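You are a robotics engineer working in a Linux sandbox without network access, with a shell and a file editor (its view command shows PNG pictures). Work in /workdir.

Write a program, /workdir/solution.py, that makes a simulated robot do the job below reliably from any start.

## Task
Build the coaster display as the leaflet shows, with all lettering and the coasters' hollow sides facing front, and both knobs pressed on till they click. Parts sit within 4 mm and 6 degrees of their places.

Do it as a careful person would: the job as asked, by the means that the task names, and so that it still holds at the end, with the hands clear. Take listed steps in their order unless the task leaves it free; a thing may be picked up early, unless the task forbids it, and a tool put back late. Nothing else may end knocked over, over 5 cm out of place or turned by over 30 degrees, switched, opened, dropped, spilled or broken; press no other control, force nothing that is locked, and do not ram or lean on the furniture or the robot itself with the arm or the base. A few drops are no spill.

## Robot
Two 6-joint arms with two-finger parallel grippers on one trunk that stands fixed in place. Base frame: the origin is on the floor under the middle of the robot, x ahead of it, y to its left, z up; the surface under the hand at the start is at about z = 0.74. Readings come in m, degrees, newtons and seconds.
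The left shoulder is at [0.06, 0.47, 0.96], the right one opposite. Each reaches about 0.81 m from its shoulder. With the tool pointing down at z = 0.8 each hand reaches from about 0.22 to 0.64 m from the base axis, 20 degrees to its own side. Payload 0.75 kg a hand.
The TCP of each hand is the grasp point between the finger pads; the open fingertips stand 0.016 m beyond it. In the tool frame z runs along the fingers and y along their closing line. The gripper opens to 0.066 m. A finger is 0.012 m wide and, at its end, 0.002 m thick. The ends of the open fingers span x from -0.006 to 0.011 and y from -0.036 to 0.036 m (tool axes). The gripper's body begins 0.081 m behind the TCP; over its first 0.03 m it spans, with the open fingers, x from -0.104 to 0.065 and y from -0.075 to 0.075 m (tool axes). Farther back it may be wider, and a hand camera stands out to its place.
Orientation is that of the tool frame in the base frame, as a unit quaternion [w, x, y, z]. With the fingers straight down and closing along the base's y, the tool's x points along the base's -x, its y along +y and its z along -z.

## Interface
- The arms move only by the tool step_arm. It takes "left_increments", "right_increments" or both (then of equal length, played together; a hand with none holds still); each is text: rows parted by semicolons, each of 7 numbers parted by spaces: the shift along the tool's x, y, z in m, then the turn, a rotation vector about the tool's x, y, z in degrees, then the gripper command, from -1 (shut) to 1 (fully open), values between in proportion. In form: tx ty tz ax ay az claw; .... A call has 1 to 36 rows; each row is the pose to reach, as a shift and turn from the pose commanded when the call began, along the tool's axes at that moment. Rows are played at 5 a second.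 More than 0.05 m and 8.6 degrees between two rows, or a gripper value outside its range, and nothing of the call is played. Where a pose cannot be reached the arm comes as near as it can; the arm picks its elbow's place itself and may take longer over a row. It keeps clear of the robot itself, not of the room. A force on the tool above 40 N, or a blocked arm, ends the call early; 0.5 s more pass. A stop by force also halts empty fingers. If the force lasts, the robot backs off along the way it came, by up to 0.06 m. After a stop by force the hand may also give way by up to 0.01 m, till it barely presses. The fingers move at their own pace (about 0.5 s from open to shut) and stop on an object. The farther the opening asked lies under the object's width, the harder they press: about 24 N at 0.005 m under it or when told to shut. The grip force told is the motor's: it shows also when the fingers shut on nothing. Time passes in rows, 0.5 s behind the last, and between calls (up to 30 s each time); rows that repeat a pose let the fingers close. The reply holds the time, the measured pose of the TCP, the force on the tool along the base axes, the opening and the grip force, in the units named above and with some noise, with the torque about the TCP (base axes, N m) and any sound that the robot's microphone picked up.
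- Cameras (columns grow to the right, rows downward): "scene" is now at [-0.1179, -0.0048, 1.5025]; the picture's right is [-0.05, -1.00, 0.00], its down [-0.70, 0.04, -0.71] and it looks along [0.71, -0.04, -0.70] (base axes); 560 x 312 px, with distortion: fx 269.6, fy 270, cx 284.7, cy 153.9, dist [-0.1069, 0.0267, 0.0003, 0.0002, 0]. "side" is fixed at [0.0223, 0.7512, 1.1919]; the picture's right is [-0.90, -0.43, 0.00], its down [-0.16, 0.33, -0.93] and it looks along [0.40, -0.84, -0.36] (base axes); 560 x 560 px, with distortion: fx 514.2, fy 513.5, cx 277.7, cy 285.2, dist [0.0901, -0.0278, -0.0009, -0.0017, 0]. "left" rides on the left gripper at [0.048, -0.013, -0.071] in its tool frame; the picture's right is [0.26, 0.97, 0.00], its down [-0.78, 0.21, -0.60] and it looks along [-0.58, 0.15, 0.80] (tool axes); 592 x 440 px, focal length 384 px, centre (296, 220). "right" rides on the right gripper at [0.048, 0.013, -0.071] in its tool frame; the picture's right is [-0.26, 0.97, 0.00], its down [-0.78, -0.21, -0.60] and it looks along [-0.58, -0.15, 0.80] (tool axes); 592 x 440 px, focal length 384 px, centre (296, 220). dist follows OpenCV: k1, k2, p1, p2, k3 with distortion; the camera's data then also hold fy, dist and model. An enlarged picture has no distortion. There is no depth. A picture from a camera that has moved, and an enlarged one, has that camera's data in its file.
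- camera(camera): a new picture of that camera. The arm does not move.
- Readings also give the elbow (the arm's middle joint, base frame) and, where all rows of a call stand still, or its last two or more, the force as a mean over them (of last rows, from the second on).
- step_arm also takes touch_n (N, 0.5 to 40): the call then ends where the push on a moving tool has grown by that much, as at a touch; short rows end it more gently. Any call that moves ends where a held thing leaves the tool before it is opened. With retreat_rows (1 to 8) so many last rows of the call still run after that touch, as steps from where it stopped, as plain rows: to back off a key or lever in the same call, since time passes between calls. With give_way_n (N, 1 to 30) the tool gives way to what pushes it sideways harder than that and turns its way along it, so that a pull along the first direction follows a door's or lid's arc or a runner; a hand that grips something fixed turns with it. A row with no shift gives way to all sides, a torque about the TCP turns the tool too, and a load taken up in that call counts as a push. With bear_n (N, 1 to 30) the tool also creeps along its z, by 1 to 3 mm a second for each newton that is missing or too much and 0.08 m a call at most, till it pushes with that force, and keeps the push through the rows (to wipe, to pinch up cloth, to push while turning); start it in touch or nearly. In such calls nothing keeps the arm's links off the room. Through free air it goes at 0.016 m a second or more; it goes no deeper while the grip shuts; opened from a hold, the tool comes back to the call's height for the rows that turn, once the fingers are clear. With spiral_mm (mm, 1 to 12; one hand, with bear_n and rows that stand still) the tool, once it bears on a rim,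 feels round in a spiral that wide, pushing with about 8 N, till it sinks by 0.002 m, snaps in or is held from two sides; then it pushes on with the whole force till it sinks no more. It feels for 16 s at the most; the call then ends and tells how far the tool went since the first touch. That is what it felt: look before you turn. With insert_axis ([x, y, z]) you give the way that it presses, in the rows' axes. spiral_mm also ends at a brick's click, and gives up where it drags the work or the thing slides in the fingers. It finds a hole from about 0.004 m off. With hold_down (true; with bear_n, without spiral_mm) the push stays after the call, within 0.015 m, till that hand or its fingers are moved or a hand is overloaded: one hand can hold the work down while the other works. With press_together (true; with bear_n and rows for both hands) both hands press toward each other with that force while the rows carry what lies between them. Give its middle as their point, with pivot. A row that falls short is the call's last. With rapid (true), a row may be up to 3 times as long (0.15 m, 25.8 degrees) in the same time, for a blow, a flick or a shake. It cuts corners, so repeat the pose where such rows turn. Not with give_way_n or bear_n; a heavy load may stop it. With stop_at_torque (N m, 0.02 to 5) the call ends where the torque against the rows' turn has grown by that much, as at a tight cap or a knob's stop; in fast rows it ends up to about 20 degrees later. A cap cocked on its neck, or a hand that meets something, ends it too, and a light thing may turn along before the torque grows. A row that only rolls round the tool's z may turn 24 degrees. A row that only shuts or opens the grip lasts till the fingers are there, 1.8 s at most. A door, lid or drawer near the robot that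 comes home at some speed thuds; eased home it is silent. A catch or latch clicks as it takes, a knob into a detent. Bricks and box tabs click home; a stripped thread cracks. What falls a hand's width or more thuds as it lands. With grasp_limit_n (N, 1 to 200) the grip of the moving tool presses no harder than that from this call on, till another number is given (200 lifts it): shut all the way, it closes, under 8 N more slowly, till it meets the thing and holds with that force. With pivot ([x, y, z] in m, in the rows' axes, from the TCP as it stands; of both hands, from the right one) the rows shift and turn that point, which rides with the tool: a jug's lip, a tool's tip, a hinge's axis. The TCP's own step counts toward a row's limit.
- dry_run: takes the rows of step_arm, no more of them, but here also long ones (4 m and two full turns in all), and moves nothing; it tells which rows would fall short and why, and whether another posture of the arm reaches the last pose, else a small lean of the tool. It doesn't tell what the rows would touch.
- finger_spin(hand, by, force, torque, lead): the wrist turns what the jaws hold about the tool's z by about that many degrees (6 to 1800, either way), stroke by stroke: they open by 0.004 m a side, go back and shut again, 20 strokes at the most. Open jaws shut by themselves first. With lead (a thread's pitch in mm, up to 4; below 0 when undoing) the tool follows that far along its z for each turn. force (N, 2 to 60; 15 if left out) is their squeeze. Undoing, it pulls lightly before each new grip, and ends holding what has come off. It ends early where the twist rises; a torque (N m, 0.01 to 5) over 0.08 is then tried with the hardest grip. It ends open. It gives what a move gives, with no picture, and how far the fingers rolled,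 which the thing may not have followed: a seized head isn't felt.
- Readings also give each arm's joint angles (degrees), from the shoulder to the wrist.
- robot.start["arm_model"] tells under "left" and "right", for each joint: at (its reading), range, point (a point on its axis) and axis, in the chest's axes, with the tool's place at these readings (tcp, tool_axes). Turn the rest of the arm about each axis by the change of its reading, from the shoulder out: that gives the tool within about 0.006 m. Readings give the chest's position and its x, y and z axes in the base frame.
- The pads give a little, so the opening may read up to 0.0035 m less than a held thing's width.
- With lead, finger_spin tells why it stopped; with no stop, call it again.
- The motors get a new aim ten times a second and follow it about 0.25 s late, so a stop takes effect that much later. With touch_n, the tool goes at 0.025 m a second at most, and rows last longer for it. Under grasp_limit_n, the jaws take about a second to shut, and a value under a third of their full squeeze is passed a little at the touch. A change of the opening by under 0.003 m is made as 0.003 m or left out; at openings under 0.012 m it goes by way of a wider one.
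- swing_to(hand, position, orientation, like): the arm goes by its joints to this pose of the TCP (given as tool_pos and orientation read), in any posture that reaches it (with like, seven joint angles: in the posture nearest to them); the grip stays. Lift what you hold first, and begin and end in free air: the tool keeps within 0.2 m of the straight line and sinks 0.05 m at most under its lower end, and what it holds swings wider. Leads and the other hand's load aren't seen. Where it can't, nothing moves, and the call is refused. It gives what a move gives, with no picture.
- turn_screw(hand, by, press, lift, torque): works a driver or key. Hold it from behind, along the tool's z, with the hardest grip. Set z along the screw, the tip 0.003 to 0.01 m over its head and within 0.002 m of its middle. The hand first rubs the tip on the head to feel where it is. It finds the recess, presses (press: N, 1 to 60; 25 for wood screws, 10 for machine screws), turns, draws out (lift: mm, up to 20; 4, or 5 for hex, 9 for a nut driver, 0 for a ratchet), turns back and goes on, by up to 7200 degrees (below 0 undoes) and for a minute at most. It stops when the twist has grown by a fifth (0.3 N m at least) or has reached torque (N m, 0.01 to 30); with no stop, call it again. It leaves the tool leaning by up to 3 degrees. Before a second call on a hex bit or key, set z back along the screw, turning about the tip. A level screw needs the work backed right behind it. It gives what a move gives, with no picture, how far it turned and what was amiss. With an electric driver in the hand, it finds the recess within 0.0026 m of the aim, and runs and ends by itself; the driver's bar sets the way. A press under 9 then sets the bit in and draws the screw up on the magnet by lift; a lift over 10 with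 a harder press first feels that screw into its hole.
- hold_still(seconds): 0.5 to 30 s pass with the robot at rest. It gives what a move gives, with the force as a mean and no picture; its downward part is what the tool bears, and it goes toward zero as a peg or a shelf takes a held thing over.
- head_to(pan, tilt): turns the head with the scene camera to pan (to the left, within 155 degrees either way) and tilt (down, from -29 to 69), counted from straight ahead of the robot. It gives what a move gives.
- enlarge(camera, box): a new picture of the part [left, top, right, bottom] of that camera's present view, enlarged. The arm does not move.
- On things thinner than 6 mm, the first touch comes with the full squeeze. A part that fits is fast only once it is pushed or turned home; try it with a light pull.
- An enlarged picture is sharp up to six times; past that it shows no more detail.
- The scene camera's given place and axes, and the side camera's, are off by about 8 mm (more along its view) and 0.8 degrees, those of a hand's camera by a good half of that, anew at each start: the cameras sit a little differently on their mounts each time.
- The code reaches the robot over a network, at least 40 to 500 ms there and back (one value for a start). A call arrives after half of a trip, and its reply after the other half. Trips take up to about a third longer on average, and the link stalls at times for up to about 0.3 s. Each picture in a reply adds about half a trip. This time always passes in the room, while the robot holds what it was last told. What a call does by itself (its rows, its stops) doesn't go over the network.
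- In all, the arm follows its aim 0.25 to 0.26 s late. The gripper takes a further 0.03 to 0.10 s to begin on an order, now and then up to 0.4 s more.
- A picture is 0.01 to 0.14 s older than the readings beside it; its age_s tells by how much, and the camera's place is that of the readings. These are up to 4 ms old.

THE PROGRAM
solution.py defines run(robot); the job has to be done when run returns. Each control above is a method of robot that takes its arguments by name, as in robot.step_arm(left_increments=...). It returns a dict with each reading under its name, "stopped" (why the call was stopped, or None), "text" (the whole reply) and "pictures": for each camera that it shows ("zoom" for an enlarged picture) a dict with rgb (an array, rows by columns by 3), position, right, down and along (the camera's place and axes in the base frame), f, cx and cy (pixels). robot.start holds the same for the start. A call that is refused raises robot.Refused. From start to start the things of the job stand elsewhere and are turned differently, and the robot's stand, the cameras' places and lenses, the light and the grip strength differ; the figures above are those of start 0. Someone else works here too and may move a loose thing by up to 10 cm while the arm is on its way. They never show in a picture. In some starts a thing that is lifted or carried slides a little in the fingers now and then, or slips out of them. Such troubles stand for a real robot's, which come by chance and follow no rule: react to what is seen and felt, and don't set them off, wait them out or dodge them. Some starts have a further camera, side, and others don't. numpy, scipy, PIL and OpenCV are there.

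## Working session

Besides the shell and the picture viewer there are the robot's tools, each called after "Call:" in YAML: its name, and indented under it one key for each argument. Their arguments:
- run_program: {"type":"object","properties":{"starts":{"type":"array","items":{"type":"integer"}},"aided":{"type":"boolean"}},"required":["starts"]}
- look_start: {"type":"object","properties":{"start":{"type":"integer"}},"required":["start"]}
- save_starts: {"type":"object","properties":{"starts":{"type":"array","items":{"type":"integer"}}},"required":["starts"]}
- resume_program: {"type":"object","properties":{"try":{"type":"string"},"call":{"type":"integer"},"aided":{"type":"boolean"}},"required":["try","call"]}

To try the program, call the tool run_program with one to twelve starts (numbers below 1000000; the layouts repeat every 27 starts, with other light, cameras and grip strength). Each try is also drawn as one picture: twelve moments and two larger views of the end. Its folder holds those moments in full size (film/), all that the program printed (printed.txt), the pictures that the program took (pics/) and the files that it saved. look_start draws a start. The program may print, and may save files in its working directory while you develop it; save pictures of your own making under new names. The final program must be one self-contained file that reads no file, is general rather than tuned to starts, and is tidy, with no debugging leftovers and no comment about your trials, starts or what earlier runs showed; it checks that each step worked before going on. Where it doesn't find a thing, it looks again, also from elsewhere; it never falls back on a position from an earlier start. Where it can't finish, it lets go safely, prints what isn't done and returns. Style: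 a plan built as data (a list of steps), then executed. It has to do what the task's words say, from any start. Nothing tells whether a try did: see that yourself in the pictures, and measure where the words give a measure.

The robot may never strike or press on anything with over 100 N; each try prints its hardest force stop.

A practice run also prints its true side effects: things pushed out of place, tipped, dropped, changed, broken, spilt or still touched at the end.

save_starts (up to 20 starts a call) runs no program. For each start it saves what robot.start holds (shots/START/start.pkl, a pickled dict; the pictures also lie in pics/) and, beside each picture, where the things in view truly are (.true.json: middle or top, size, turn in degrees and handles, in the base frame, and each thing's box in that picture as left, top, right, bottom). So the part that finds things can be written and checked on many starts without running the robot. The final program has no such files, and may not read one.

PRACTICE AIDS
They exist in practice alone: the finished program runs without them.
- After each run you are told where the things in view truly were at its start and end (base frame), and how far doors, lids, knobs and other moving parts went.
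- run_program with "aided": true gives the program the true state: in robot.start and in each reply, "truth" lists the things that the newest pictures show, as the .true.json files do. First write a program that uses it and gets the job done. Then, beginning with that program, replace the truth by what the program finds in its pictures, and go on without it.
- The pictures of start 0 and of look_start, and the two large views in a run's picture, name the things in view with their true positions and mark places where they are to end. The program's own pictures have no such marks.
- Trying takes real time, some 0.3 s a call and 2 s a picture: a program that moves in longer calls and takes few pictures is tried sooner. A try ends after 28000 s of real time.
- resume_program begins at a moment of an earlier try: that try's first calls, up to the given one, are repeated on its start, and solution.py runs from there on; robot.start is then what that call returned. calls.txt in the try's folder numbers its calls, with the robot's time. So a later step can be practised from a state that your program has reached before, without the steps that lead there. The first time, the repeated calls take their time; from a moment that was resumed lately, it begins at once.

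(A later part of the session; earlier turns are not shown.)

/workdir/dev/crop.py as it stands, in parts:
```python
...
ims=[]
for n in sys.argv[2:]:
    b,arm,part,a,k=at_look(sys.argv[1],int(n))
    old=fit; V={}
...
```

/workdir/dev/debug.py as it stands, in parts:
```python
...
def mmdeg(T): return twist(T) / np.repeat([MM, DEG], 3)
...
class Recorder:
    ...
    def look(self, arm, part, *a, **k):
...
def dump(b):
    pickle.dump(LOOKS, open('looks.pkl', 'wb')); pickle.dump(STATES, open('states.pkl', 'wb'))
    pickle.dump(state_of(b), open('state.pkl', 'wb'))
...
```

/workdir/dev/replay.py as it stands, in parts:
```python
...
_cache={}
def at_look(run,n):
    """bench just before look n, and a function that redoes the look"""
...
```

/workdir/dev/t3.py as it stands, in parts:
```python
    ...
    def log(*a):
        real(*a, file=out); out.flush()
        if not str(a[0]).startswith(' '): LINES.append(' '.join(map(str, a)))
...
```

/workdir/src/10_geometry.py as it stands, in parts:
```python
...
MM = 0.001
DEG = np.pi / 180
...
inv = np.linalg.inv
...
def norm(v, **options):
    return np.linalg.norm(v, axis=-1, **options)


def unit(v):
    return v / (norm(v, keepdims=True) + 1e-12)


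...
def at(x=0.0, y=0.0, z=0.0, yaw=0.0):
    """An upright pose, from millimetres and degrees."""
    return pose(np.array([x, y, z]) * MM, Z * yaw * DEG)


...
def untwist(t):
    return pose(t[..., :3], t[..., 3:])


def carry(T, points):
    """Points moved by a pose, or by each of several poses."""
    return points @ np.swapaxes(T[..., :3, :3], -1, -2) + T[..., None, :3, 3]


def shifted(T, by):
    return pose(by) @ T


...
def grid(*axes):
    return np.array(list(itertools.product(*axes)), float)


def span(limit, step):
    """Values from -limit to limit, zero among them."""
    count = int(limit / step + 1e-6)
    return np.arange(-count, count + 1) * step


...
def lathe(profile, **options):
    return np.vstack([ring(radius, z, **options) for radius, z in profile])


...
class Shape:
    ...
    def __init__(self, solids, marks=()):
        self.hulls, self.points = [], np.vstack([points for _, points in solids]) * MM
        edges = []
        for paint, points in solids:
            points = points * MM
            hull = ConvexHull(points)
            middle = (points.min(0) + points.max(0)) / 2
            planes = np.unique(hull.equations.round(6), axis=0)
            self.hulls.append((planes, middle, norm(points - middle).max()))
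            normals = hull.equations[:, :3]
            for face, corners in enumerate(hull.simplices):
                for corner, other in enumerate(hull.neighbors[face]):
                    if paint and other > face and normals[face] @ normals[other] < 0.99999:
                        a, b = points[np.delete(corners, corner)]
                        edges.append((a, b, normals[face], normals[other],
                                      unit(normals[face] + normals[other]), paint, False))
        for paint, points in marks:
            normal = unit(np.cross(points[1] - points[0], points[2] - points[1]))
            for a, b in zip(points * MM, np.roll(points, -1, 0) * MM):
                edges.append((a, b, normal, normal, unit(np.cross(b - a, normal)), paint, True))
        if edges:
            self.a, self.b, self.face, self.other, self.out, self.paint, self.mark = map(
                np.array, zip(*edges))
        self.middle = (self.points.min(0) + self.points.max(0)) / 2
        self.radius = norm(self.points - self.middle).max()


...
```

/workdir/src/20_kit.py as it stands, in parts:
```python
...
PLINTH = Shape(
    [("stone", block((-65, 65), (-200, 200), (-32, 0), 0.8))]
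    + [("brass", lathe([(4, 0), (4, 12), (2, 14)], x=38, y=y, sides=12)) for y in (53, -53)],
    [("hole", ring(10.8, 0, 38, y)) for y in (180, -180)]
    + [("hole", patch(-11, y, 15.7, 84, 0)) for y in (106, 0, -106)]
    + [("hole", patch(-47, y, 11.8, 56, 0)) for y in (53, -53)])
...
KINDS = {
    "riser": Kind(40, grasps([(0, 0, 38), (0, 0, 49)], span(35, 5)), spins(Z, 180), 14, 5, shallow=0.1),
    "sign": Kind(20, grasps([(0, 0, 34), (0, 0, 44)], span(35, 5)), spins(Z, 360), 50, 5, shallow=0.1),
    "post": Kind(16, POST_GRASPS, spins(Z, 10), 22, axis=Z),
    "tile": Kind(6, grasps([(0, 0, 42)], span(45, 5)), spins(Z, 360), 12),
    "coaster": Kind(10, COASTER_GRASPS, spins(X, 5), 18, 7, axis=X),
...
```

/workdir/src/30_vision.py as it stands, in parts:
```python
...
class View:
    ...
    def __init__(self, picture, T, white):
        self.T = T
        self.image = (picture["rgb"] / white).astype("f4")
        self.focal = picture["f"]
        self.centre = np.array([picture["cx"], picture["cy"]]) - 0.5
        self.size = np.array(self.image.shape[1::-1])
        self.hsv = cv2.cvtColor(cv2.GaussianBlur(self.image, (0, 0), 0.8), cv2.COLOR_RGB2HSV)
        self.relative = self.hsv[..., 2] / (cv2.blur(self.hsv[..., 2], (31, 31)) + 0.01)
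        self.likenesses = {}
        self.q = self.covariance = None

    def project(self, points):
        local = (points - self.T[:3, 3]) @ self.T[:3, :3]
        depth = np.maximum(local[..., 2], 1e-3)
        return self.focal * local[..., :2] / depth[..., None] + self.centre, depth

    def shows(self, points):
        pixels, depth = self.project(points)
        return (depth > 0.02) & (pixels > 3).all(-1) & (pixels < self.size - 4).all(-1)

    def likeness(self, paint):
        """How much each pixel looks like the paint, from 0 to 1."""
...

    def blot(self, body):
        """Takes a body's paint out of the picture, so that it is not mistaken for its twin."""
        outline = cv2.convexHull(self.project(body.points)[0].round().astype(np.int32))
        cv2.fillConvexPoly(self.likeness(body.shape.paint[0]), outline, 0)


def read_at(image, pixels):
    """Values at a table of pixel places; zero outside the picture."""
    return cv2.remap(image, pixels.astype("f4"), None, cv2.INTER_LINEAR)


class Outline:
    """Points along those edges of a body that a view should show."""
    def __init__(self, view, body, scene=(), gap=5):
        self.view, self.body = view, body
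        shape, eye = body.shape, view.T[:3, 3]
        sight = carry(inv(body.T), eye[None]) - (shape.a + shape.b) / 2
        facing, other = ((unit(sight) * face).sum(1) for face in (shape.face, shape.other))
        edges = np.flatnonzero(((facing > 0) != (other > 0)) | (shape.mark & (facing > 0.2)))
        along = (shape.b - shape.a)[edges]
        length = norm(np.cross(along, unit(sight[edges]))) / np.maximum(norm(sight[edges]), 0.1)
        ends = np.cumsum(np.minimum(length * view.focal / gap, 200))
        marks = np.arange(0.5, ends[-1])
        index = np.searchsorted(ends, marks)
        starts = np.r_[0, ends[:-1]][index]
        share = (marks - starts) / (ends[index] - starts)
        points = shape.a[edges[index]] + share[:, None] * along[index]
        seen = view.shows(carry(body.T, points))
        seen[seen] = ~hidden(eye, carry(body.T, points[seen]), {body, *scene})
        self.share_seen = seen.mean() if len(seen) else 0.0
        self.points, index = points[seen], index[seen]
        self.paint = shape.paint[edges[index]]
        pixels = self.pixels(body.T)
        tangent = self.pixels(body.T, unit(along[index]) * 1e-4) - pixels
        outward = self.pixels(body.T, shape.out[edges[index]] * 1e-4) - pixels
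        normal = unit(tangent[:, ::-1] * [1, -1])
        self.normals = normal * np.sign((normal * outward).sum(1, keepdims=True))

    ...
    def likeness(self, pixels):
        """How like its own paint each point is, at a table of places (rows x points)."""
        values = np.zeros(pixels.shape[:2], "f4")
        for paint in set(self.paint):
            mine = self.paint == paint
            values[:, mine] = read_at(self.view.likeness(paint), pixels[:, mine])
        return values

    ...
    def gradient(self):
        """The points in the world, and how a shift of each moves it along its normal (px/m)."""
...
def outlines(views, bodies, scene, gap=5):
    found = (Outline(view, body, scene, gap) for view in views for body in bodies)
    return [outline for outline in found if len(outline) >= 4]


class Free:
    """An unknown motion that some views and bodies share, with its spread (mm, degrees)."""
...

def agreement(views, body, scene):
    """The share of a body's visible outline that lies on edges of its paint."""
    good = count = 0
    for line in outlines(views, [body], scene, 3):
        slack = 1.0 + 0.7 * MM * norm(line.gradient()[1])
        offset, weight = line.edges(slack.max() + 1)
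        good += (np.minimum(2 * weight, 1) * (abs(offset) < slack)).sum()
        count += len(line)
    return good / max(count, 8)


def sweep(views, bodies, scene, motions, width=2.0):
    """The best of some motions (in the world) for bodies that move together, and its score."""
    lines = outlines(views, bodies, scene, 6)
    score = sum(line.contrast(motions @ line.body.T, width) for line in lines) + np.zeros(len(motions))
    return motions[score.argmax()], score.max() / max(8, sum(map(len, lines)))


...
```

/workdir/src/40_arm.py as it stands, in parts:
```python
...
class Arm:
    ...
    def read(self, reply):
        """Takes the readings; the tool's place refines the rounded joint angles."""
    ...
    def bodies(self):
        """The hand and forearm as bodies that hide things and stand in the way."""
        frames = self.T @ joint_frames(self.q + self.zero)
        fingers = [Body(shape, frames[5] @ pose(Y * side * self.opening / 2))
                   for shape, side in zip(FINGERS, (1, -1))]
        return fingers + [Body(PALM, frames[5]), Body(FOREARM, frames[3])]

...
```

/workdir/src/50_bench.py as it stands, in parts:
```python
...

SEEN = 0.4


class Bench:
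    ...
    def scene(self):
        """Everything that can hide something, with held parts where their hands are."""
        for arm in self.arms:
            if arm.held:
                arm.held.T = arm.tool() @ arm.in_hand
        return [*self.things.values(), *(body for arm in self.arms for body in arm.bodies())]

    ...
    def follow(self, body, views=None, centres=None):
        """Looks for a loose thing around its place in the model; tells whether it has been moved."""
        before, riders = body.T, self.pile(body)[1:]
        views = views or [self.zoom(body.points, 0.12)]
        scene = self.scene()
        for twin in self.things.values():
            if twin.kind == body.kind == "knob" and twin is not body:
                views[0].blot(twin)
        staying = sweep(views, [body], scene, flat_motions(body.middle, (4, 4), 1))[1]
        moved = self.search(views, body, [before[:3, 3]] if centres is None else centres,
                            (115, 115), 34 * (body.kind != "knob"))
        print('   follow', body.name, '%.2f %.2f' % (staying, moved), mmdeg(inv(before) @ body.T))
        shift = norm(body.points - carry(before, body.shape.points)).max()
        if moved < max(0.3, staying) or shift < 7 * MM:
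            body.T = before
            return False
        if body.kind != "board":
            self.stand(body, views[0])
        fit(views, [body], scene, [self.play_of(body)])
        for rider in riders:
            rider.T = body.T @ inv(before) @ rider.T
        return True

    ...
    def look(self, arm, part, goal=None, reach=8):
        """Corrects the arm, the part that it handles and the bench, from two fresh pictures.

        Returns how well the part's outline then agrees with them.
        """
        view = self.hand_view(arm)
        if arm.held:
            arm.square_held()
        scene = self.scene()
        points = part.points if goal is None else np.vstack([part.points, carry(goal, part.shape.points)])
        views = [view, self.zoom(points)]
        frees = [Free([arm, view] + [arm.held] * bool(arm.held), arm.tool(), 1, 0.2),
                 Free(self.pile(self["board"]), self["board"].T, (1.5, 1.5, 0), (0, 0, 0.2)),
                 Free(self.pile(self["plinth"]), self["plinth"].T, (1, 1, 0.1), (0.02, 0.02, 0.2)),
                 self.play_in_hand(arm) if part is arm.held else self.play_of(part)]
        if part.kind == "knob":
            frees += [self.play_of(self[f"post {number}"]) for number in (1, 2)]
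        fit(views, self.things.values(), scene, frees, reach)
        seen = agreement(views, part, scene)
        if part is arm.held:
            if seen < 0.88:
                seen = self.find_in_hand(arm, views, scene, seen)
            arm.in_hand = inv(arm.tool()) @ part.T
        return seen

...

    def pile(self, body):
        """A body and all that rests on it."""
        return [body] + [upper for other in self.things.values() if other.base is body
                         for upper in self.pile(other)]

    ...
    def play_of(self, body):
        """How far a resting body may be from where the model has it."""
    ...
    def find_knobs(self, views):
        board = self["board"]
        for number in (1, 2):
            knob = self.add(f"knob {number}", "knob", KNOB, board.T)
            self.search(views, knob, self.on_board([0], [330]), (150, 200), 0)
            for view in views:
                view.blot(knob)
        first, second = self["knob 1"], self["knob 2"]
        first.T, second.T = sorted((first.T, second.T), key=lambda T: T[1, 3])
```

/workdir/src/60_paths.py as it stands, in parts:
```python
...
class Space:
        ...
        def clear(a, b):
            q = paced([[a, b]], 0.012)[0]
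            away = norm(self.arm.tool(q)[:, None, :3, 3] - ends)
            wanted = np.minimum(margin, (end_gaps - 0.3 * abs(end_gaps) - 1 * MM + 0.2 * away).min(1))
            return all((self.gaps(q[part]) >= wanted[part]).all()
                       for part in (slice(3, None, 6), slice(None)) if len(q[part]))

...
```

View /workdir/dev/a.png

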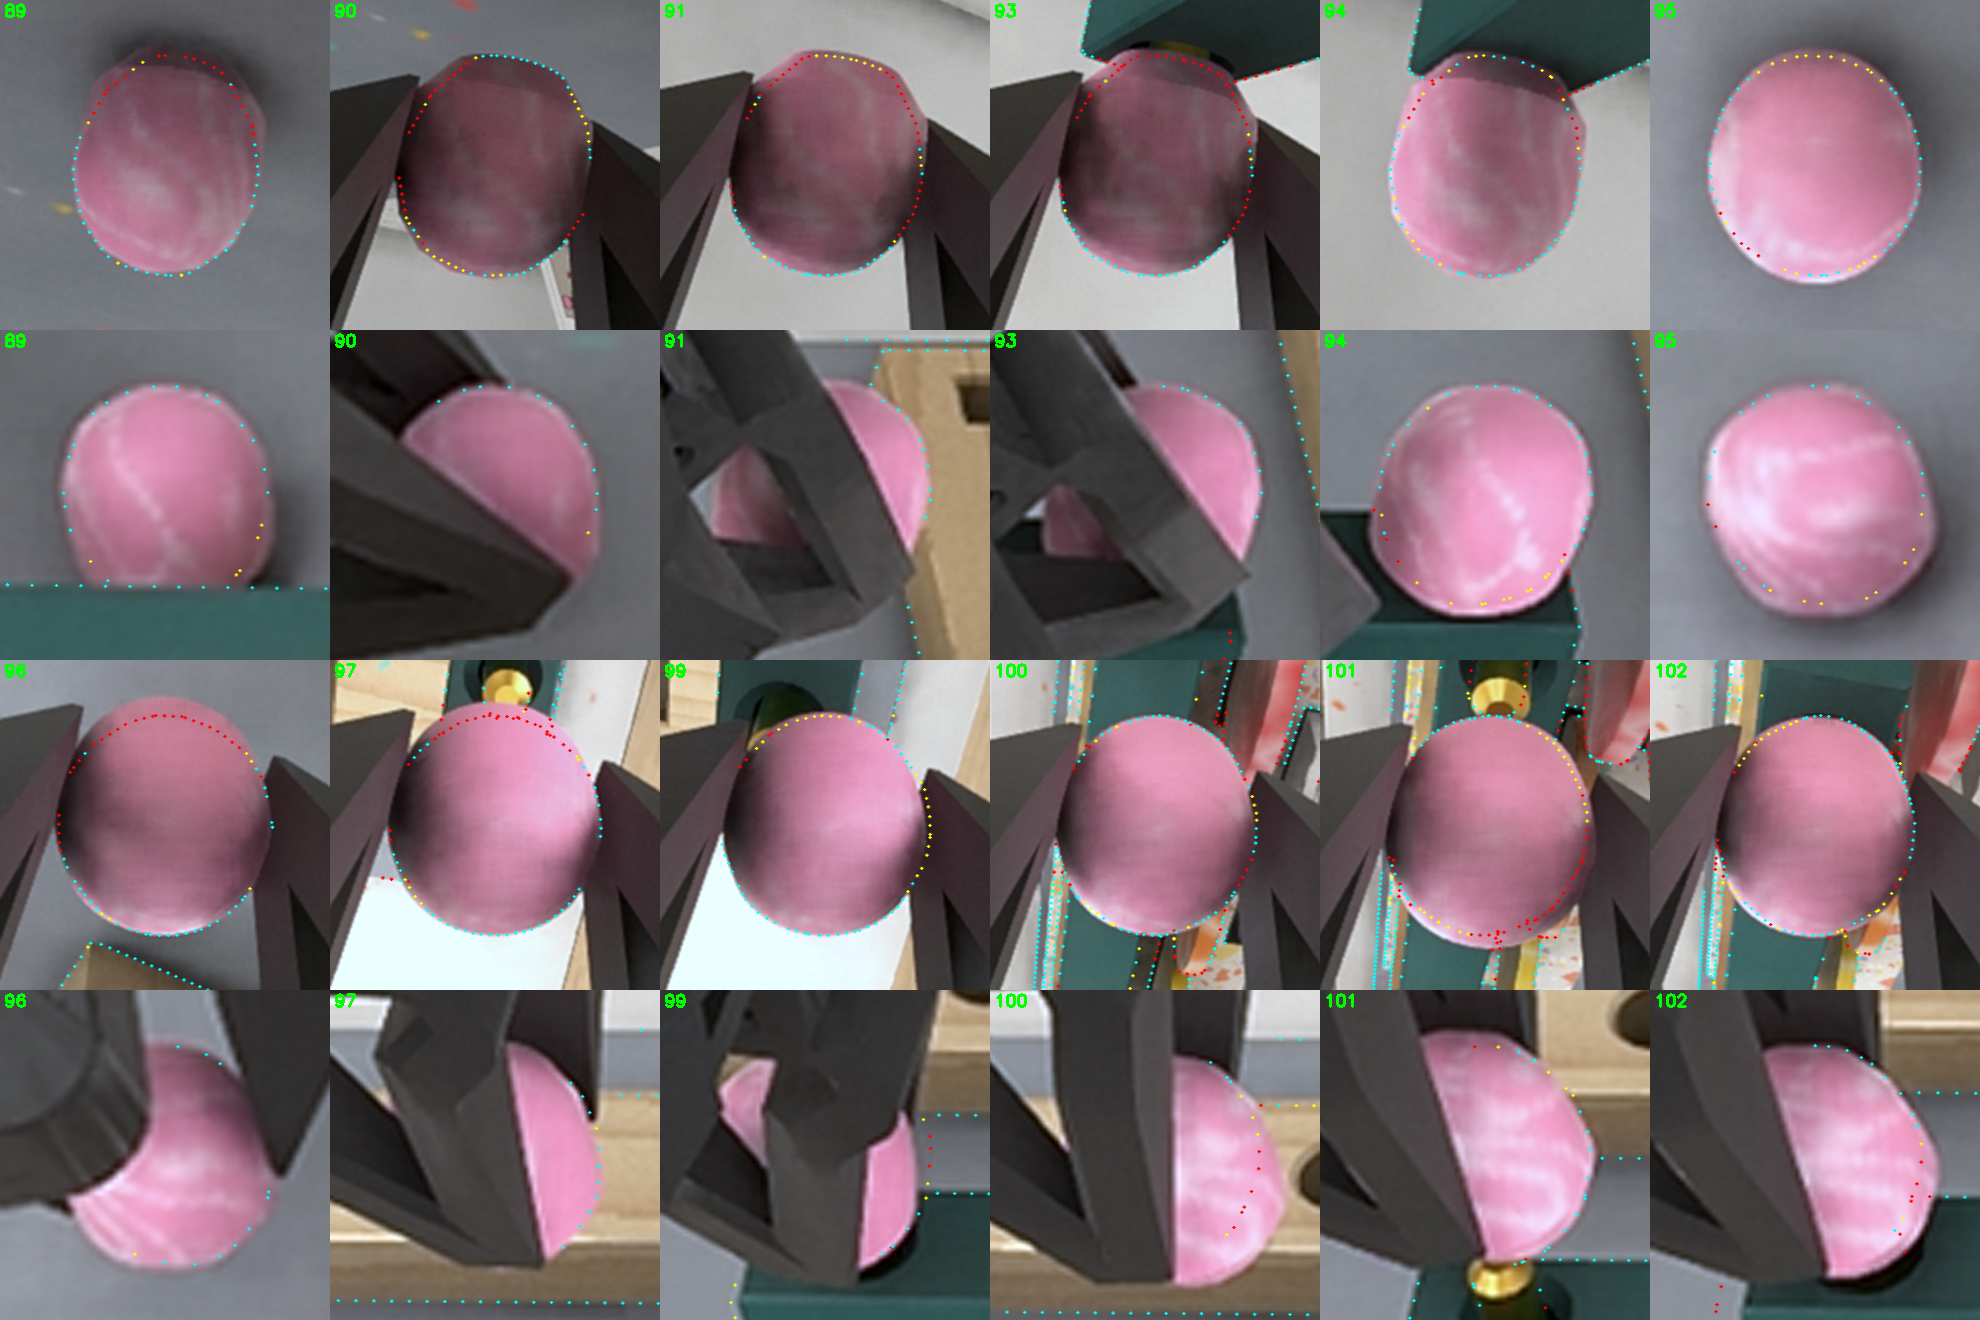

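```bash
cd /workdir; cat > dev/kp.py <<'E'
exec(open('/workdir/dev/replay.py').read())
from scipy.optimize import least_squares
D=[];ang=np.arange(48)*np.pi/24;N=np.c_[np.cos(ang),np.sin(ang)]
for run in ('023_start41','023_start48','021_start8','021_start4','021_start7'):
    at_look(run,0); S=_cache[run][1]
    for n in range(len(S)):
        if not S[n][3].startswith('knob') or pickle.loads(S[n][0])['arms'][S[n][2]=='right']['held']: continue
        b,arm,part,a,k=at_look(run,n)
        old=fit; V={}
        def f(views,*aa,**kk): V['v']=views; return old(views,*aa,**kk)
        fit=f; r=b.look(arm,part,*a,**k); fit=old
        if r<.6 or part.base.kind=='plinth': continue
        for v in V['v']:
            l=Outline(v,part,b.scene())
            if l.share_seen<.99: continue
            px=v.project(part.points)[0]; c=(px.min(0)+px.max(0))/2; h=np.ptp(px,axis=0).max()/2
            rr=np.arange(.5*h,1.35*h,.1); an=np.arange(180)*np.pi/90; d=np.c_[np.cos(an),np.sin(an)]
            P=c+rr[:,None,None]*d; im=v.image
            ch=read_at(((im[...,0]-im[...,1])/(im[...,0]+im[...,1]+.02)).astype('f4'),P); rg=read_at((im[...,0]-im[...,1]).astype('f4'),P)
            g=-gaussian_filter1d(rg,6,axis=0,order=1); pts=P[g.argmax(0),np.arange(180)]
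            rad=norm(pts-c); from scipy.ndimage import median_filter; rad=median_filter(rad,7,mode='wrap'); pts=c+rad[:,None]*d
            sup=(pts@N.T).max(0); el=np.degrees(np.arcsin(-unit(part.middle-v.T[:3,3])[2]))
            D.append((v,part.T,sup,h,el))
print(len(D),[(int(d[3]),int(d[4])) for d in D])
zs=np.array([0,2,4,6,10,14,17,19.5,22,24,25.7,27.])
def res(x):
    r=x[:len(zs)]; pts=lathe(list(zip(r,zs)),sides=40)*MM; out=[]
    for i,(v,T,sup,h,el) in enumerate(D):
        o=x[len(zs)+3*i:][:3]; px=v.project(carry(T,pts))[0]; c=px.mean(0); px=c+(px-c)*(1+o[2]*.01)+o[:2]
        out.append(((px@N.T).max(0)-sup)*12.5/h); out.append([o[2]*.5])
    return np.r_[np.concatenate(out),.3*np.diff(np.diff(r)/np.diff(zs)).clip(0)*10,(r.max()-12.5)*10]
x=least_squares(res,np.r_[[8,10,12,12.5,12.5,12.5,12.2,11.3,9.8,7.8,5.5,2],np.zeros(3*len(D))],loss='soft_l1',f_scale=.2).x
print(np.c_[zs,x[:len(zs)]].T,np.median(abs(res(x))),x[len(zs)+2::3])
E
python dev/kp.py
```

```text
41 [(44, 20), (45, 12), (25, 46), (37, 70), (18, 46), (43, 40), (18, 47), (39, 70), (17, 47), (41, 45), (17, 47), (39, 70), (18, 47), (41, 53), (17, 47), (38, 69), (40, 53), (18, 49), (37, 75), (18, 49), (44, 30), (24, 42), (39, 69), (18, 47), (40, 65), (36, 73), (42, 30), (22, 42), (36, 63), (16, 44), (39, 56), (39, 78), (23, 46), (44, 68), (30, 39), (39, 68), (22, 44), (41, 67), (39, 78), (45, 38), (29, 42)]
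[[ 0.    2.    4.    6.   10.   14.   17.   19.5  22.   24.   25.7  27.  ]
 [ 6.12  8.75 10.55 11.97 12.4  12.51 12.47 11.76 10.8   9.31  7.62  5.34]] 0.05775119183305456 [ 0.67  0.19  0.76 -0.25 -0.2  -2.22 -0.44 -0.83 -0.77 -0.77 -0.47 -0.57 -0.3  -0.82 -0.34 -0.43 -0.07 -0.03  0.27  0.03  2.62  0.5  -0.08  0.15  1.26  0.07  0.4   0.58
  0.6   0.44  1.48 -0.73  0.26  3.57  0.87 -0.59 -0.02  0.61 -0.69  1.95  0.29]
```

```bash
cd /workdir; cat >> dev/kp.py <<'E'
def res2(x):
    pts=lathe(prof(x),sides=40)*MM; out=[]
    for i,(v,T,sup,h,el) in enumerate(D):
        o=x[10+3*i:][:3]; px=v.project(carry(T,pts))[0]; c=px.mean(0); px=c+(px-c)*(1+o[2]*.01)+o[:2]
        out.append(((px@N.T).max(0)-sup)*12.5/h); out.append([o[2]*.5])
    return np.concatenate(out)
prof=lambda x:[(x[0],0),(x[9],x[1]),(12.5,x[2]),(x[3],x[4]),(x[5],x[6]),(x[7],27)]
x=least_squares(res2,np.r_[[7,6,17,11,22,8,25.5,4,0,12.5],np.zeros(3*len(D))],loss='soft_l1',f_scale=.2).x
print(np.array(prof(x)),np.median(abs(res2(x))))
E
python dev/kp.py | tail -7
```

```text
  0.6   0.44  1.48 -0.73  0.26  3.57  0.87 -0.59 -0.02  0.61 -0.69  1.95  0.29]
[[ 7.58  0.  ]
 [11.96  5.11]
 [12.5  16.12]
 [10.92 21.1 ]
 [ 8.16 24.52]
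 [ 3.34 27.  ]] 0.06185196536308445
```

```bash
cd /workdir; sed -i 's/KNOB = Shape(\[("pink", lathe(\[(6.5, 0).*/KNOB = Shape([("pink", lathe([(7.6, 0), (12.2, 5.3), (12.5, 16.2), (11, 21.1), (8.2, 24.6), (3.6, 27)]))])/; /^ *(6, 25.8), (1, 27)\]))\])/d' src/20_kit.py; grep -n -A2 "^KNOB" src/20_kit.py
cat > dev/bench.py <<'E'
exec(open('/workdir/dev/replay.py').read())
from multiprocessing import Pool
import os
real=print
NAMES={'plinth':'plinth','riser':'riser','sign':'header','post':'sign post','knob':'knob'}
def err(b,part,truth):
    key=NAMES.get(part.kind) or (part.name.split()[0]+(' display' if part.kind=='coaster' else ' price'))
    P=[t for t in truth if 'plinth' in t['name']]; C=[np.array(t['centre']) for t in truth if key in t['name']]
    if not P or not C: return None
    pm=(b['plinth'].T@at(z=-14))[:3,3]
    return min(((part.middle-pm)-(c-P[0]['centre']) for c in C),key=norm)/MM
def one(run):
    global print
    at_look(run,0); R,S=_cache[run]; out=[]; chain=None; sl=[]
    print=lambda *a: sl.append(a)
    for n in range(len(S)):
        d=pickle.loads(S[n][0])['arms'][S[n][2]=='right']
        if not d['held']: chain=None; continue
        if KINDSEL and not any(k in S[n][3] for k in KINDSEL): continue
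        b,arm,part,a,k=at_look(run,n)
        if chain is not None: arm.in_hand=chain; arm.looks=looks
        else: arm.looks=0
        sl.clear(); b.scene(); prev=arm.in_hand
        r=b.look(arm,part,*a,**k); chain=arm.in_hand; looks=arm.looks
        truth=[t for j in (R.i-1,) for t in R.log[j][2].get('truth',[])]
        e=err(b,part,truth) if a else None
        out.append((run,n,part.name,part.kind,r,e,bool(sl),mmdeg(inv(prev)@chain),bool(a) and abs((part.T-b['plinth'].T)[1,3])<.2))
    return out
KINDSEL=os.environ.get('K','').split()
with Pool(2) as p: O=[o for l in p.map(one,sys.argv[1:],1) for o in l]
pickle.dump(O,open('/workdir/dev/bench.pkl','wb'))
for kind in ('riser','sign','post','tile','coaster','knob'):
    L=[o for o in O if o[3]==kind]; E=np.array([o[5] for o in L if o[5] is not None and o[8]])
    if len(E): real('%-8s n=%d agree med %.2f p10 %.2f slides %d mean'%(kind,len(L),np.median([o[4] for o in L]),np.percentile([o[4] for o in L],10),sum(o[6] for o in L)),E.mean(0),'sd',E.std(0),'max',abs(E).max(0))
for o in O:
    if (o[6] and (norm(o[7][:3])>2.5 or norm(o[7][3:])>4)) or (o[5] is not None and o[8] and abs(o[5]).max()>float(os.environ.get('T',3.2))): real(o[0],o[1],o[2],'%.2f'%o[4],'err',o[5] if o[5] is None else o[5].round(1),'SLIDE'*o[6],o[7].round(1))
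E
time python dev/bench.py 023_start41 023_start48 021_start8 021_start4 021_start7 021_start26 020_start0 020_start1 020_start3
```

```text
38:KNOB = Shape([("pink", lathe([(7.6, 0), (12.2, 5.3), (12.5, 16.2), (11, 21.1), (8.2, 24.6), (3.6, 27)]))])
39-
40-PLINTH_HEIGHT, FEET = 42, 42        # its feet bear that far before and behind its middle
riser    n=72 agree med 0.97 p10 0.94 slides 0 mean [ 0.52  0.18 -0.15] sd [0.76 0.34 0.43] max [1.59 0.79 0.76]
sign     n=68 agree med 0.95 p10 0.87 slides 0 mean [1.25 0.58 0.29] sd [0.92 0.73 0.4 ] max [2.56 2.17 1.17]
post     n=68 agree med 0.89 p10 0.76 slides 3 mean [0.5  0.09 0.12] sd [1.42 0.54 2.19] max [ 4.99  1.19 14.59]
tile     n=70 agree med 0.77 p10 0.58 slides 12 mean [ 0.65 -0.18 -1.14] sd [1.7  0.75 3.14] max [ 5.32  2.97 14.24]
coaster  n=204 agree med 0.88 p10 0.64 slides 0 mean [ 0.93 -0.05  0.16] sd [0.85 0.46 0.83] max [2.75 1.43 4.79]
knob     n=148 agree med 0.94 p10 0.54 slides 1 mean [ 1.   -0.18 -1.43] sd [1.25 2.19 8.99] max [ 6.83 13.26 57.76]
023_start41 34 black tile 0.87 err [-0.5 -0.4 -1.7] SLIDE [-3.5 -1.1 -0.3 -1.2  4.1 -1.1]
023_start41 35 black tile 0.91 err [-5.3  0.1 -8.2] SLIDE [ 7.8  0.1 -5.3  0.4 -8.6 -0.5]
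023_start41 38 black tile 0.90 err [-4.2 -0.3 -4.4] SLIDE [ 5.1  0.  -4.5  0.3 -6.  -0.4]
023_start41 39 black tile 0.87 err [ -5.1   0.3 -14.2] SLIDE [ 0.8 -2.  -9.1 -3.4  0.9  0.4]
023_start41 45 white tile 0.92 err [-0.2 -0.1 -5. ] SLIDE [-0.4  0.5 -4.  -0.2  0.2 -0.6]
023_start41 115 knob 2 0.95 err [ 1.6 -0.3 -0.7] SLIDE [-2.2 -0.8 -0.4 -5.4 11.1  0.2]
023_start48 52 black tile 0.79 err [ 1.1 -0.5 -2.8] SLIDE [-4.  -2.8 -2.9 -3.4  3.9 -1.5]
023_start48 54 black tile 0.60 err [ 4.   0.4 -1.3]  [ 3.8  0.8 -0.5  0.5 -3.9  0.5]
021_start8 44 black tile 0.75 err [ 0.6 -0.5 -4.4] SLIDE [-3.4 -1.9 -4.6 -2.7  3.6 -0.7]
021_start4 43 black tile 0.51 err [ 1.  -0.9  3.7]  [ 2.1 -0.   2.4  0.3 -2.6  0.6]
021_start26 23 post 1 0.82 err None SLIDE [  2.9  -2.7 -14.1  -0.3  -1.8  -0.1]
021_start26 26 post 1 0.89 err [ 0.  -1.   0.2] SLIDE [-4.9 -2.   5.6 -0.5  1.4  0. ]
020_start0 30 post 2 0.58 err [-5.  -1.1  1.1]  [-0.8  0.4 -0.6  1.   2.5  0. ]
020_start0 32 post 2 0.54 err [  1.5  -0.2 -14.6]  [-9.8 -1.9  0.1 -1.7  4.9  0.1]
020_start0 44 black tile 0.73 err [  3.1   3.  -10.1] SLIDE [  1.4   4.1 -10.5   4.6  -0.6  -1.6]
020_start0 101 knob 1 0.00 err [  3.9 -13.1 -55.1]  [ 0.1 -0.1 -0.   0.4  0.2 -0. ]
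020_start1 43 black tile 0.55 err [1.6 0.4 3.3]  [ 1.4  0.   2.7  0.2 -1.4  0.1]
020_start1 44 black tile 0.90 err [-1.6  0.  -8.8] SLIDE [ -4.   -0.1 -11.7   0.4   2.9  -0.1]
020_start1 96 knob 1 0.87 err [ 3.2  0.6 -0.4]  [-0.8  0.9 -0.9 -1.9  0.5 -0. ]
020_start1 97 knob 1 0.93 err [3.3 1.3 0.5]  [ 0.1  0.  -0.3 -1.2 -0.8 -0. ]
020_start1 99 knob 1 0.97 err [3.4 0.9 0.3]  [ 0.2 -0.4  0.4 -2.  -0.   0. ]
020_start1 100 knob 1 0.00 err [  6.6 -13.2 -57.8]  [ 0.4  0.2  0.   0.6 -1.1 -0. ]
020_start3 26 post 1 0.79 err [1.7 1.  3.9]  [-1.6 -1.  -4.8 -0.3  0.6  0. ]
020_start3 32 post 2 0.88 err [-0.4  0.6  1.2] SLIDE [-0.7  0.2  0.1 -2.   3.6  0.1]
020_start3 46 black tile 0.80 err [ 0.2 -2.6 -5. ] SLIDE [-3.9 -4.1 -5.5 -5.3  4.1 -1.3]
020_start3 80 red coaster 0.63 err [0.2 0.2 3.2]  [-1.7 -1.6  2.7  0.   1.9  0.5]
020_start3 81 red coaster 0.58 err [-0.2 -0.1  3.9]  [-0.2 -0.2  0.4  0.1  0.1 -0.3]
020_start3 82 red coaster 0.59 err [ 0.3 -0.2  4.8]  [-0.1  0.2  1.3  0.  -0.   0.5]
020_start3 83 red coaster 0.59 err [-0.   0.   4.7]  [-0.  -0.  -0.1  0.1  0.1 -0.2]
020_start3 101 knob 1 0.89 err [3.4 0.3 0. ]  [-0.4  0.3 -0.5  0.3 -0.4 -0. ]
020_start3 105 knob 1 0.00 err [  6.8 -13.3 -55.1]  [ 0.  0. -0. -0.  0.  0.]
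real	1m34.266s
user	2m44.802s
sys	0m6.157s
```

```bash
cd /workdir; python - <<'E'
s=open('dev/crop.py').read()
s=s.replace("for n in sys.argv[2:]:\n    b,arm,part,a,k=at_look(sys.argv[1],int(n))","for n in sys.argv[1:]:\n    if '_' in n: run=n; continue\n    b,arm,part,a,k=at_look(run,int(n))")
open('dev/crop.py','w').write(s)
E
python dev/crop.py 023_start48 52 54 021_start8 44 021_start4 43 020_start1 43 020_start3 46 020_start0 29 30 32 020_start3 80 82 023_start41 45
```

```text
slide black tile [0.76 0.74 0.35 0.79 0.6 ] [ 0.02 -0.16 -2.84 -0.46 -0.11 -0.92]
52 black tile 0.79 [-4.19 -3.26 -3.12 -3.35  3.9  -1.55]
54 black tile 0.59 [ 4.1   0.77 -0.78  0.55 -4.05  0.34]
slide black tile [0.72 0.6  0.11 0.75 0.42] [-0.41 -1.4  -3.83 -2.23  0.27 -1.02]
44 black tile 0.75 [-2.81 -2.21 -5.15 -2.59  3.56 -0.78]
43 black tile 0.51 [ 1.92  0.51  3.34  0.35 -2.56  0.54]
43 black tile 0.55 [ 1.75  0.05  2.78  0.01 -1.34 -0.  ]
slide black tile [0.72 0.69 0.13 0.8  0.59] [-0.25 -1.09 -3.66 -2.29  0.21 -0.95]
46 black tile 0.80 [-4.45 -3.82 -5.76 -5.22  4.31 -1.15]
29 post 2 0.40 [ 2.39 -0.6   0.94 -0.54 -1.43 -0.08]
30 post 2 0.58 [-0.6  -0.28 -1.25  1.07  2.78  0.  ]
32 post 2 0.51 [-9.69 -2.66 -1.13 -1.85  4.92  0.02]
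80 red coaster 0.63 [-1.73 -1.42  2.54  0.03  1.77  0.44]
82 red coaster 0.59 [-0.03  0.94  1.26  0.18 -0.01  0.42]
slide white tile [0.92 0.84 0.44 0.94 0.81] [ 0.19 -0.2  -3.5  -0.82 -0.54 -0.63]
45 white tile 0.94 [ 0.37 -0.13 -4.41 -0.36  0.11 -0.72]
```

View /workdir/dev/a.png

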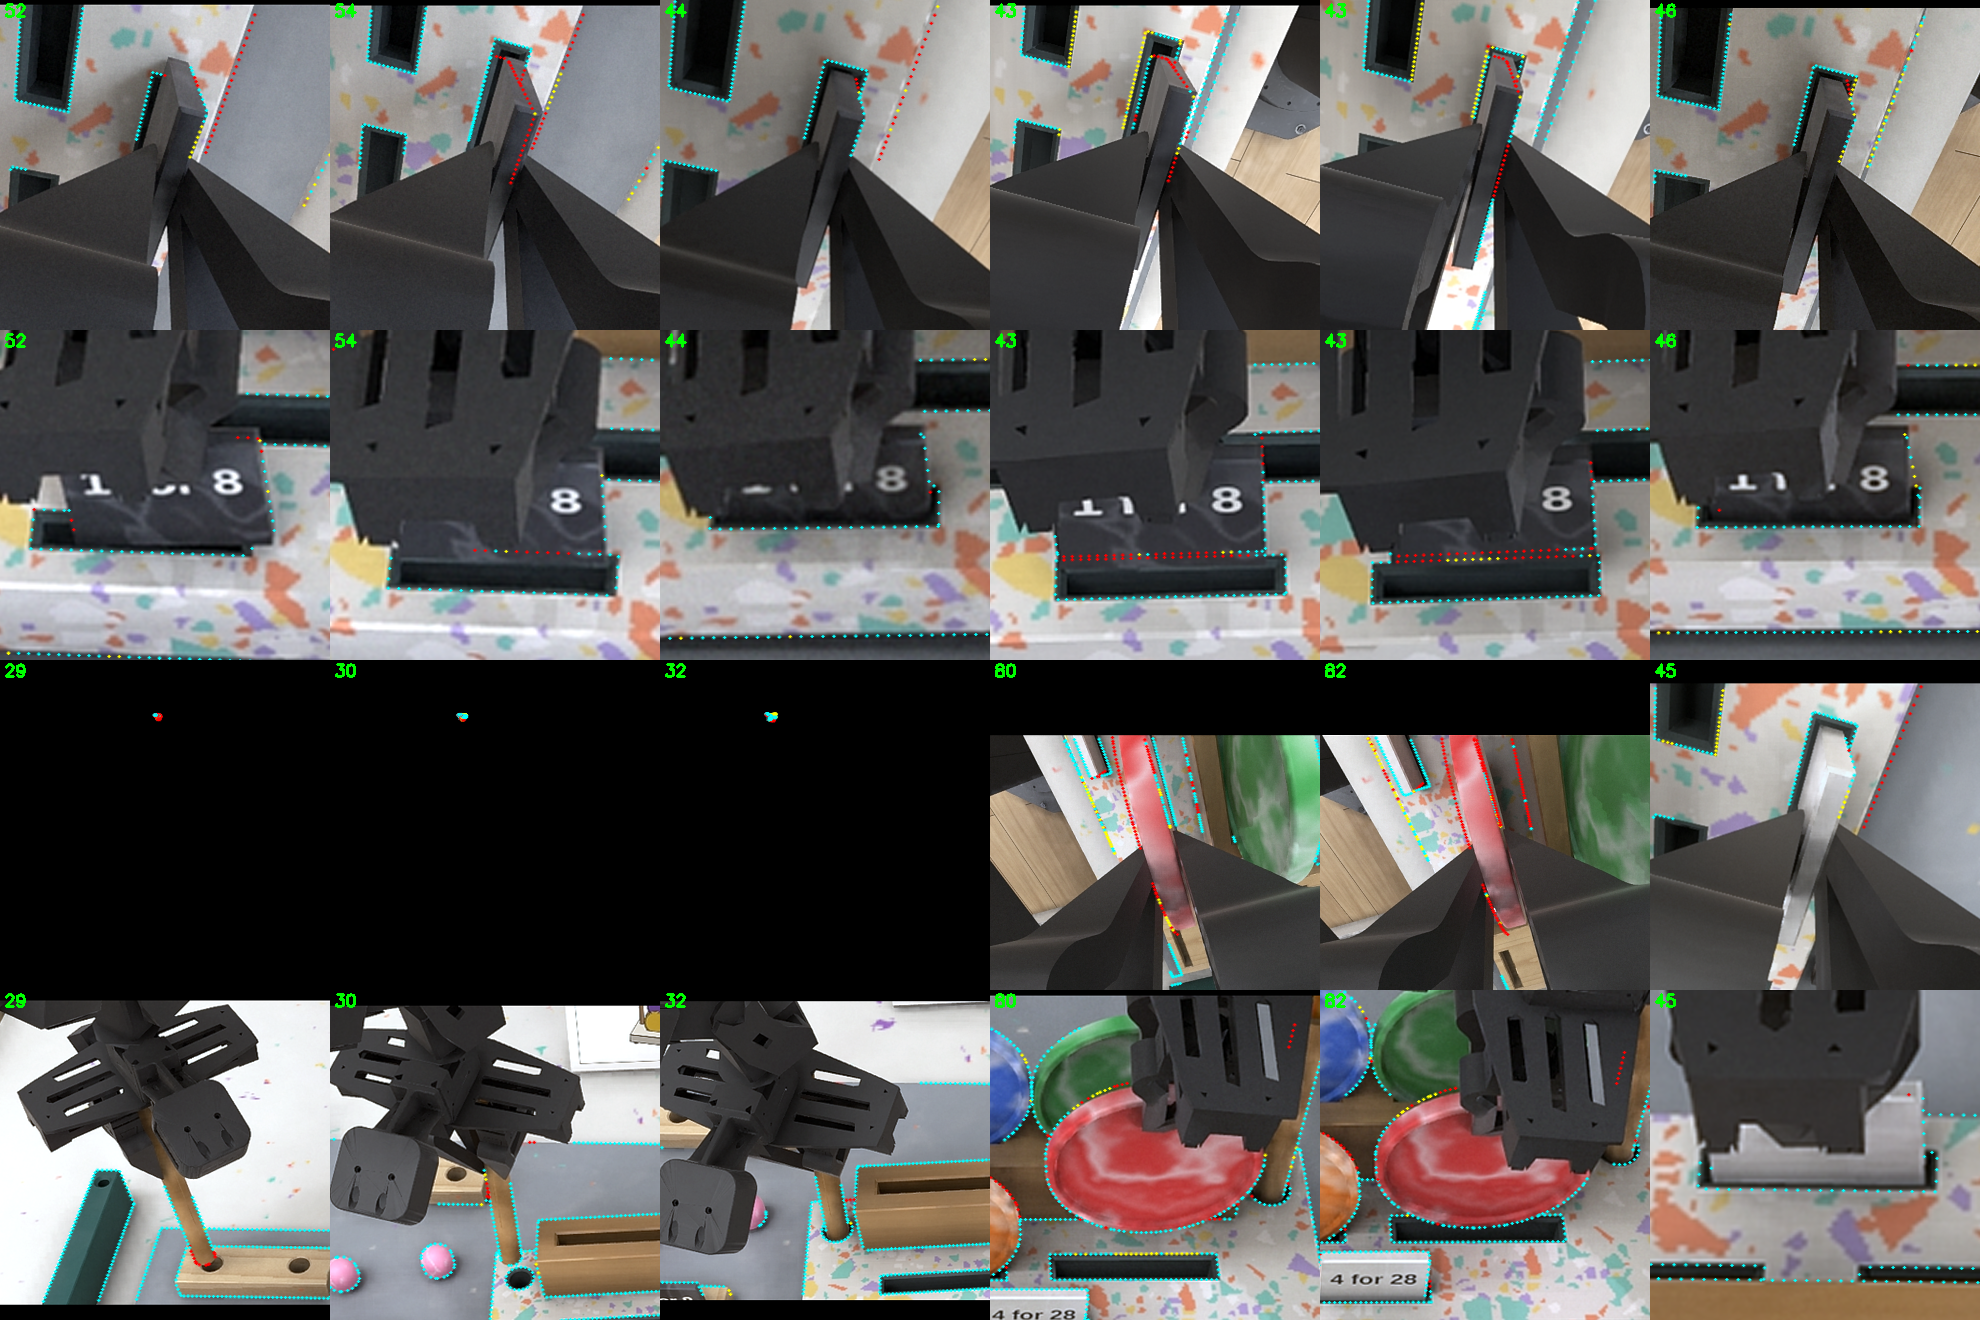

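```bash
cd /workdir; python - <<'E'
p='src/10_geometry.py'; s=open(p).read()
s=s.replace('''        self.hulls, self.points = [], np.vstack([points for _, points in solids]) * MM
        edges = []
''','''        self.solids, self.marks = ([points * MM for _, points in some] for some in (solids, marks))
        self.points, self.hulls, edges = np.vstack(self.solids), [], []
''')
open(p,'w').write(s)
p='src/30_vision.py'; s=open(p).read()
a=s.index('    def blot(self'); b=s.index('def read_at')
s=s[:a]+'''    def blot(self, paint, points):
        """Makes the view blind to a paint within the outline of some points, where it would mislead."""
        outline = cv2.convexHull(self.project(points)[0].round().astype(np.int32))
        blind = self.blind.setdefault(paint, np.zeros(self.image.shape[:2], "f4"))
        cv2.fillConvexPoly(blind, outline, 1)
        cv2.polylines(blind, [outline], True, 1, 5)
        self.likeness(paint)[blind > 0] = 0


'''+s[b:]
s=s.replace("self.likenesses = {}","self.likenesses, self.blind = {}, {}")
s=s.replace('''        self.share_seen = seen.mean() if len(seen) else 0.0
''','''        if seen.any() and shape.paint[0] in view.blind:
            seen &= read_at(view.blind[shape.paint[0]], view.project(carry(body.T, points))[0][None])[0] == 0
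        self.share_seen = seen.mean() if len(seen) else 0.0
''')
a=s.index('def agreement'); b=s.index('def sweep')
s=s[:a]+'''def matches(views, body, scene):
    """How many points of a body's visible outline lie on edges of its paint, and how many there are."""
    good = count = 0
    for line in outlines(views, [body], scene, 3):
        slack = 1.0 + 0.7 * MM * norm(line.gradient()[1])
        offset, weight = line.edges(slack.max() + 1)
        good += (np.minimum(2 * weight, 1) * (abs(offset) < slack)).sum()
        count += len(line)
    return good, max(count, 8)


def agreement(views, body, scene):
    good, count = matches(views, body, scene)
    return good / count


'''+s[b:]
open(p,'w').write(s)
p='src/50_bench.py'; s=open(p).read()
s=s.replace("views[0].blot(twin)",'views[0].blot("pink", twin.points)').replace("view.blot(knob)",'view.blot("pink", knob.points)')
a=s.index('        frees = [Free([arm, view]'); b=s.index('    def pile(')
s=s[:a]+'''        self.blot_dark(views)
        frees = [Free([arm, view] + [arm.held] * bool(arm.held), arm.tool(), 1, 0.2),
                 Free(self.pile(self["board"]), self["board"].T, (1.5, 1.5, 0), (0, 0, 0.2)),
                 Free(self.pile(self["plinth"]), self["plinth"].T, (1, 1, 0.1), (0.02, 0.02, 0.2)),
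                 self.play_in_hand(arm, PLAY) if part is arm.held else self.play_of(part)]
        if part.kind == "knob":
            frees += [self.play_of(self[f"post {number}"]) for number in (1, 2)]
        fit(views, self.things.values(), scene, frees, reach)
        if part is arm.held:
            self.find_in_hand(arm, views, scene)
        return agreement(views, part, scene)

    def blot_dark(self, views):
        """Keeps the plinth's slots and the hands from being taken for the black tile."""
        dark = [carry(self["plinth"].T, mark) for mark in PLINTH.marks]
        dark += [carry(body.T, solid) for arm in self.arms for body in arm.bodies()[:3]
                 for solid in body.shape.solids]
        for view, points in itertools.product(views, dark):
            if view.shows(points).any():
                view.blot("black", points)

    def find_in_hand(self, arm, views, scene):
        """Tries whether the held part has slid or turned between the pads."""
        part, tool = arm.held, arm.tool()
        good, count = matches(views, part, scene)
        options = [(good + MARGIN * count + 3, part.T)]
        if good < 0.88 * count:
            turns = span(24, 3) * DEG * (part.kind not in ("coaster", "knob"))
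            slides = untwist(grid(span(18, 3) * MM, [0], span(18, 3) * MM, [0], set(turns), [0]))
            swept = sweep(views, [part], scene, tool @ slides @ inv(tool), 3)[0]
            for part.T in np.array([swept, at(z=-14), at(z=-7), at(z=7)]) @ part.T:
                fit(views, [part], scene, [self.play_in_hand(arm, 2)], 10)
                found, among = matches(views, part, scene)
                options.append((found * min(1, count / among), part.T))
        part.T = max(options, key=lambda option: option[0])[1]
        if part.T is not options[0][1]: print('slide', part.name, count, np.array([o[0] for o in options]), mmdeg(inv(options[0][1]) @ part.T))
        arm.in_hand = inv(tool) @ part.T

    def play_in_hand(self, arm, size):
        """How far a held part may be from where the model has it: most of all along the pads."""
        part, tool = arm.held, arm.tool()
        frame = shifted(part.T, tool[:3, 3] - part.T[:3, 3])
        closing = abs(tool[:3, 1] @ frame[:3, :3])
        turn = (1 + 1.5 * size * closing) * (1 - KINDS[part.kind].axis) * (0.3 if part.kind == "knob" else 1)
        return Free([part], frame, size + (0.4 - size) * closing, turn)

'''+s[b:]
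s=s.replace("SEEN = 0.4\n","SEEN = 0.4\nimport os; PLAY = float(os.environ.get('PLAY', 2)); MARGIN = float(os.environ.get('MARGIN', .08))\n")
open(p,'w').write(s)
E
ALL="023_start41 023_start48 021_start8 021_start4 021_start7 021_start26 020_start0 020_start1 020_start3"; echo $ALL > dev/all.txt
K="tile post" python dev/bench.py $ALL; K="tile post" PLAY=1 python dev/bench.py $ALL
```

```text
post     n=68 agree med 0.89 p10 0.79 slides 6 mean [0.8  0.14 0.28] sd [1.27 0.48 1.27] max [4.96 1.07 7.19]
tile     n=70 agree med 0.84 p10 0.67 slides 2 mean [ 0.61 -0.37  0.22] sd [1.02 1.05 1.41] max [2.4  4.03 6.24]
021_start7 43 black tile 1.00 err [1.  2.7 1.6] SLIDE [ 0.2  5.   2.7  6.3 -0.2  0. ]
021_start26 23 post 1 0.82 err None SLIDE [  2.9  -2.7 -14.1  -0.3  -1.8  -0.1]
021_start26 26 post 1 0.89 err [ 0.  -1.   0.2] SLIDE [-4.9 -2.   5.6 -0.5  1.4  0. ]
020_start0 29 post 2 0.56 err None SLIDE [ 2.3 -0.9  9.6 -3.5  3.  -0.1]
020_start0 32 post 2 0.60 err [ 5.   0.7 -7.2] SLIDE [-10.   -4.8   7.5  -2.3   4.2   0.1]
020_start0 43 black tile 1.00 err [ 2.3 -4.   6.2] SLIDE [ -0.3 -10.    7.5 -15.3   0.3  -0.2]
020_start0 44 black tile 1.00 err [ 2.4 -4.   6.2]  [ 0.1 -0.1 -0.3 -0.3  0.  -0.1]
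020_start1 29 post 2 0.49 err None SLIDE [ 0.3 -2.1  5.8 -4.7  0.9 -0.3]
020_start3 26 post 1 0.79 err [1.7 1.  3.9]  [-1.6 -1.  -4.8 -0.3  0.6  0. ]
020_start3 31 post 2 0.59 err None SLIDE [ 2.7 -3.2 -3.6 -4.1  2.  -0.1]
post     n=68 agree med 0.90 p10 0.78 slides 6 mean [0.84 0.12 0.16] sd [1.31 0.49 2.45] max [ 5.46  1.44 14.83]
tile     n=70 agree med 0.83 p10 0.64 slides 1 mean [ 0.62 -0.22  0.06] sd [1.02 0.75 0.79] max [2.27 2.8  2.62]
021_start7 43 black tile 1.00 err [1.1 2.6 1.7] SLIDE [ 0.1  5.   2.7  6.3 -0.1  0. ]
021_start26 23 post 1 0.81 err None SLIDE [  3.5  -3.1 -14.5  -0.5  -1.7  -0.1]
021_start26 26 post 1 0.89 err [ 0.1 -1.4 -0. ] SLIDE [-4.1 -2.1  5.6 -0.5  1.1 -0. ]
020_start0 29 post 2 0.69 err None SLIDE [ 2.2 -1.3 -0.1 -3.4  2.9 -0.1]
020_start0 32 post 2 0.52 err [  5.5   0.3 -14.8]  [-11.2  -4.1   0.1  -2.2   5.3  -0. ]
020_start1 29 post 2 0.52 err None SLIDE [ 1.5 -2.4  0.5 -4.3  0.4 -0.2]
020_start3 26 post 1 0.74 err [2.3 0.7 8.6]  [ 0.  -0.1 -0.3  0.  -0.1 -0. ]
020_start3 27 post 1 0.85 err [2.7 0.5 0.6] SLIDE [ 0.2  0.2 -8.2  0.1 -0.1 -0. ]
020_start3 32 post 2 0.89 err [-0.1  0.7 -0.9] SLIDE [-1.   0.1 -1.3 -2.4  3.7  0.1]
```

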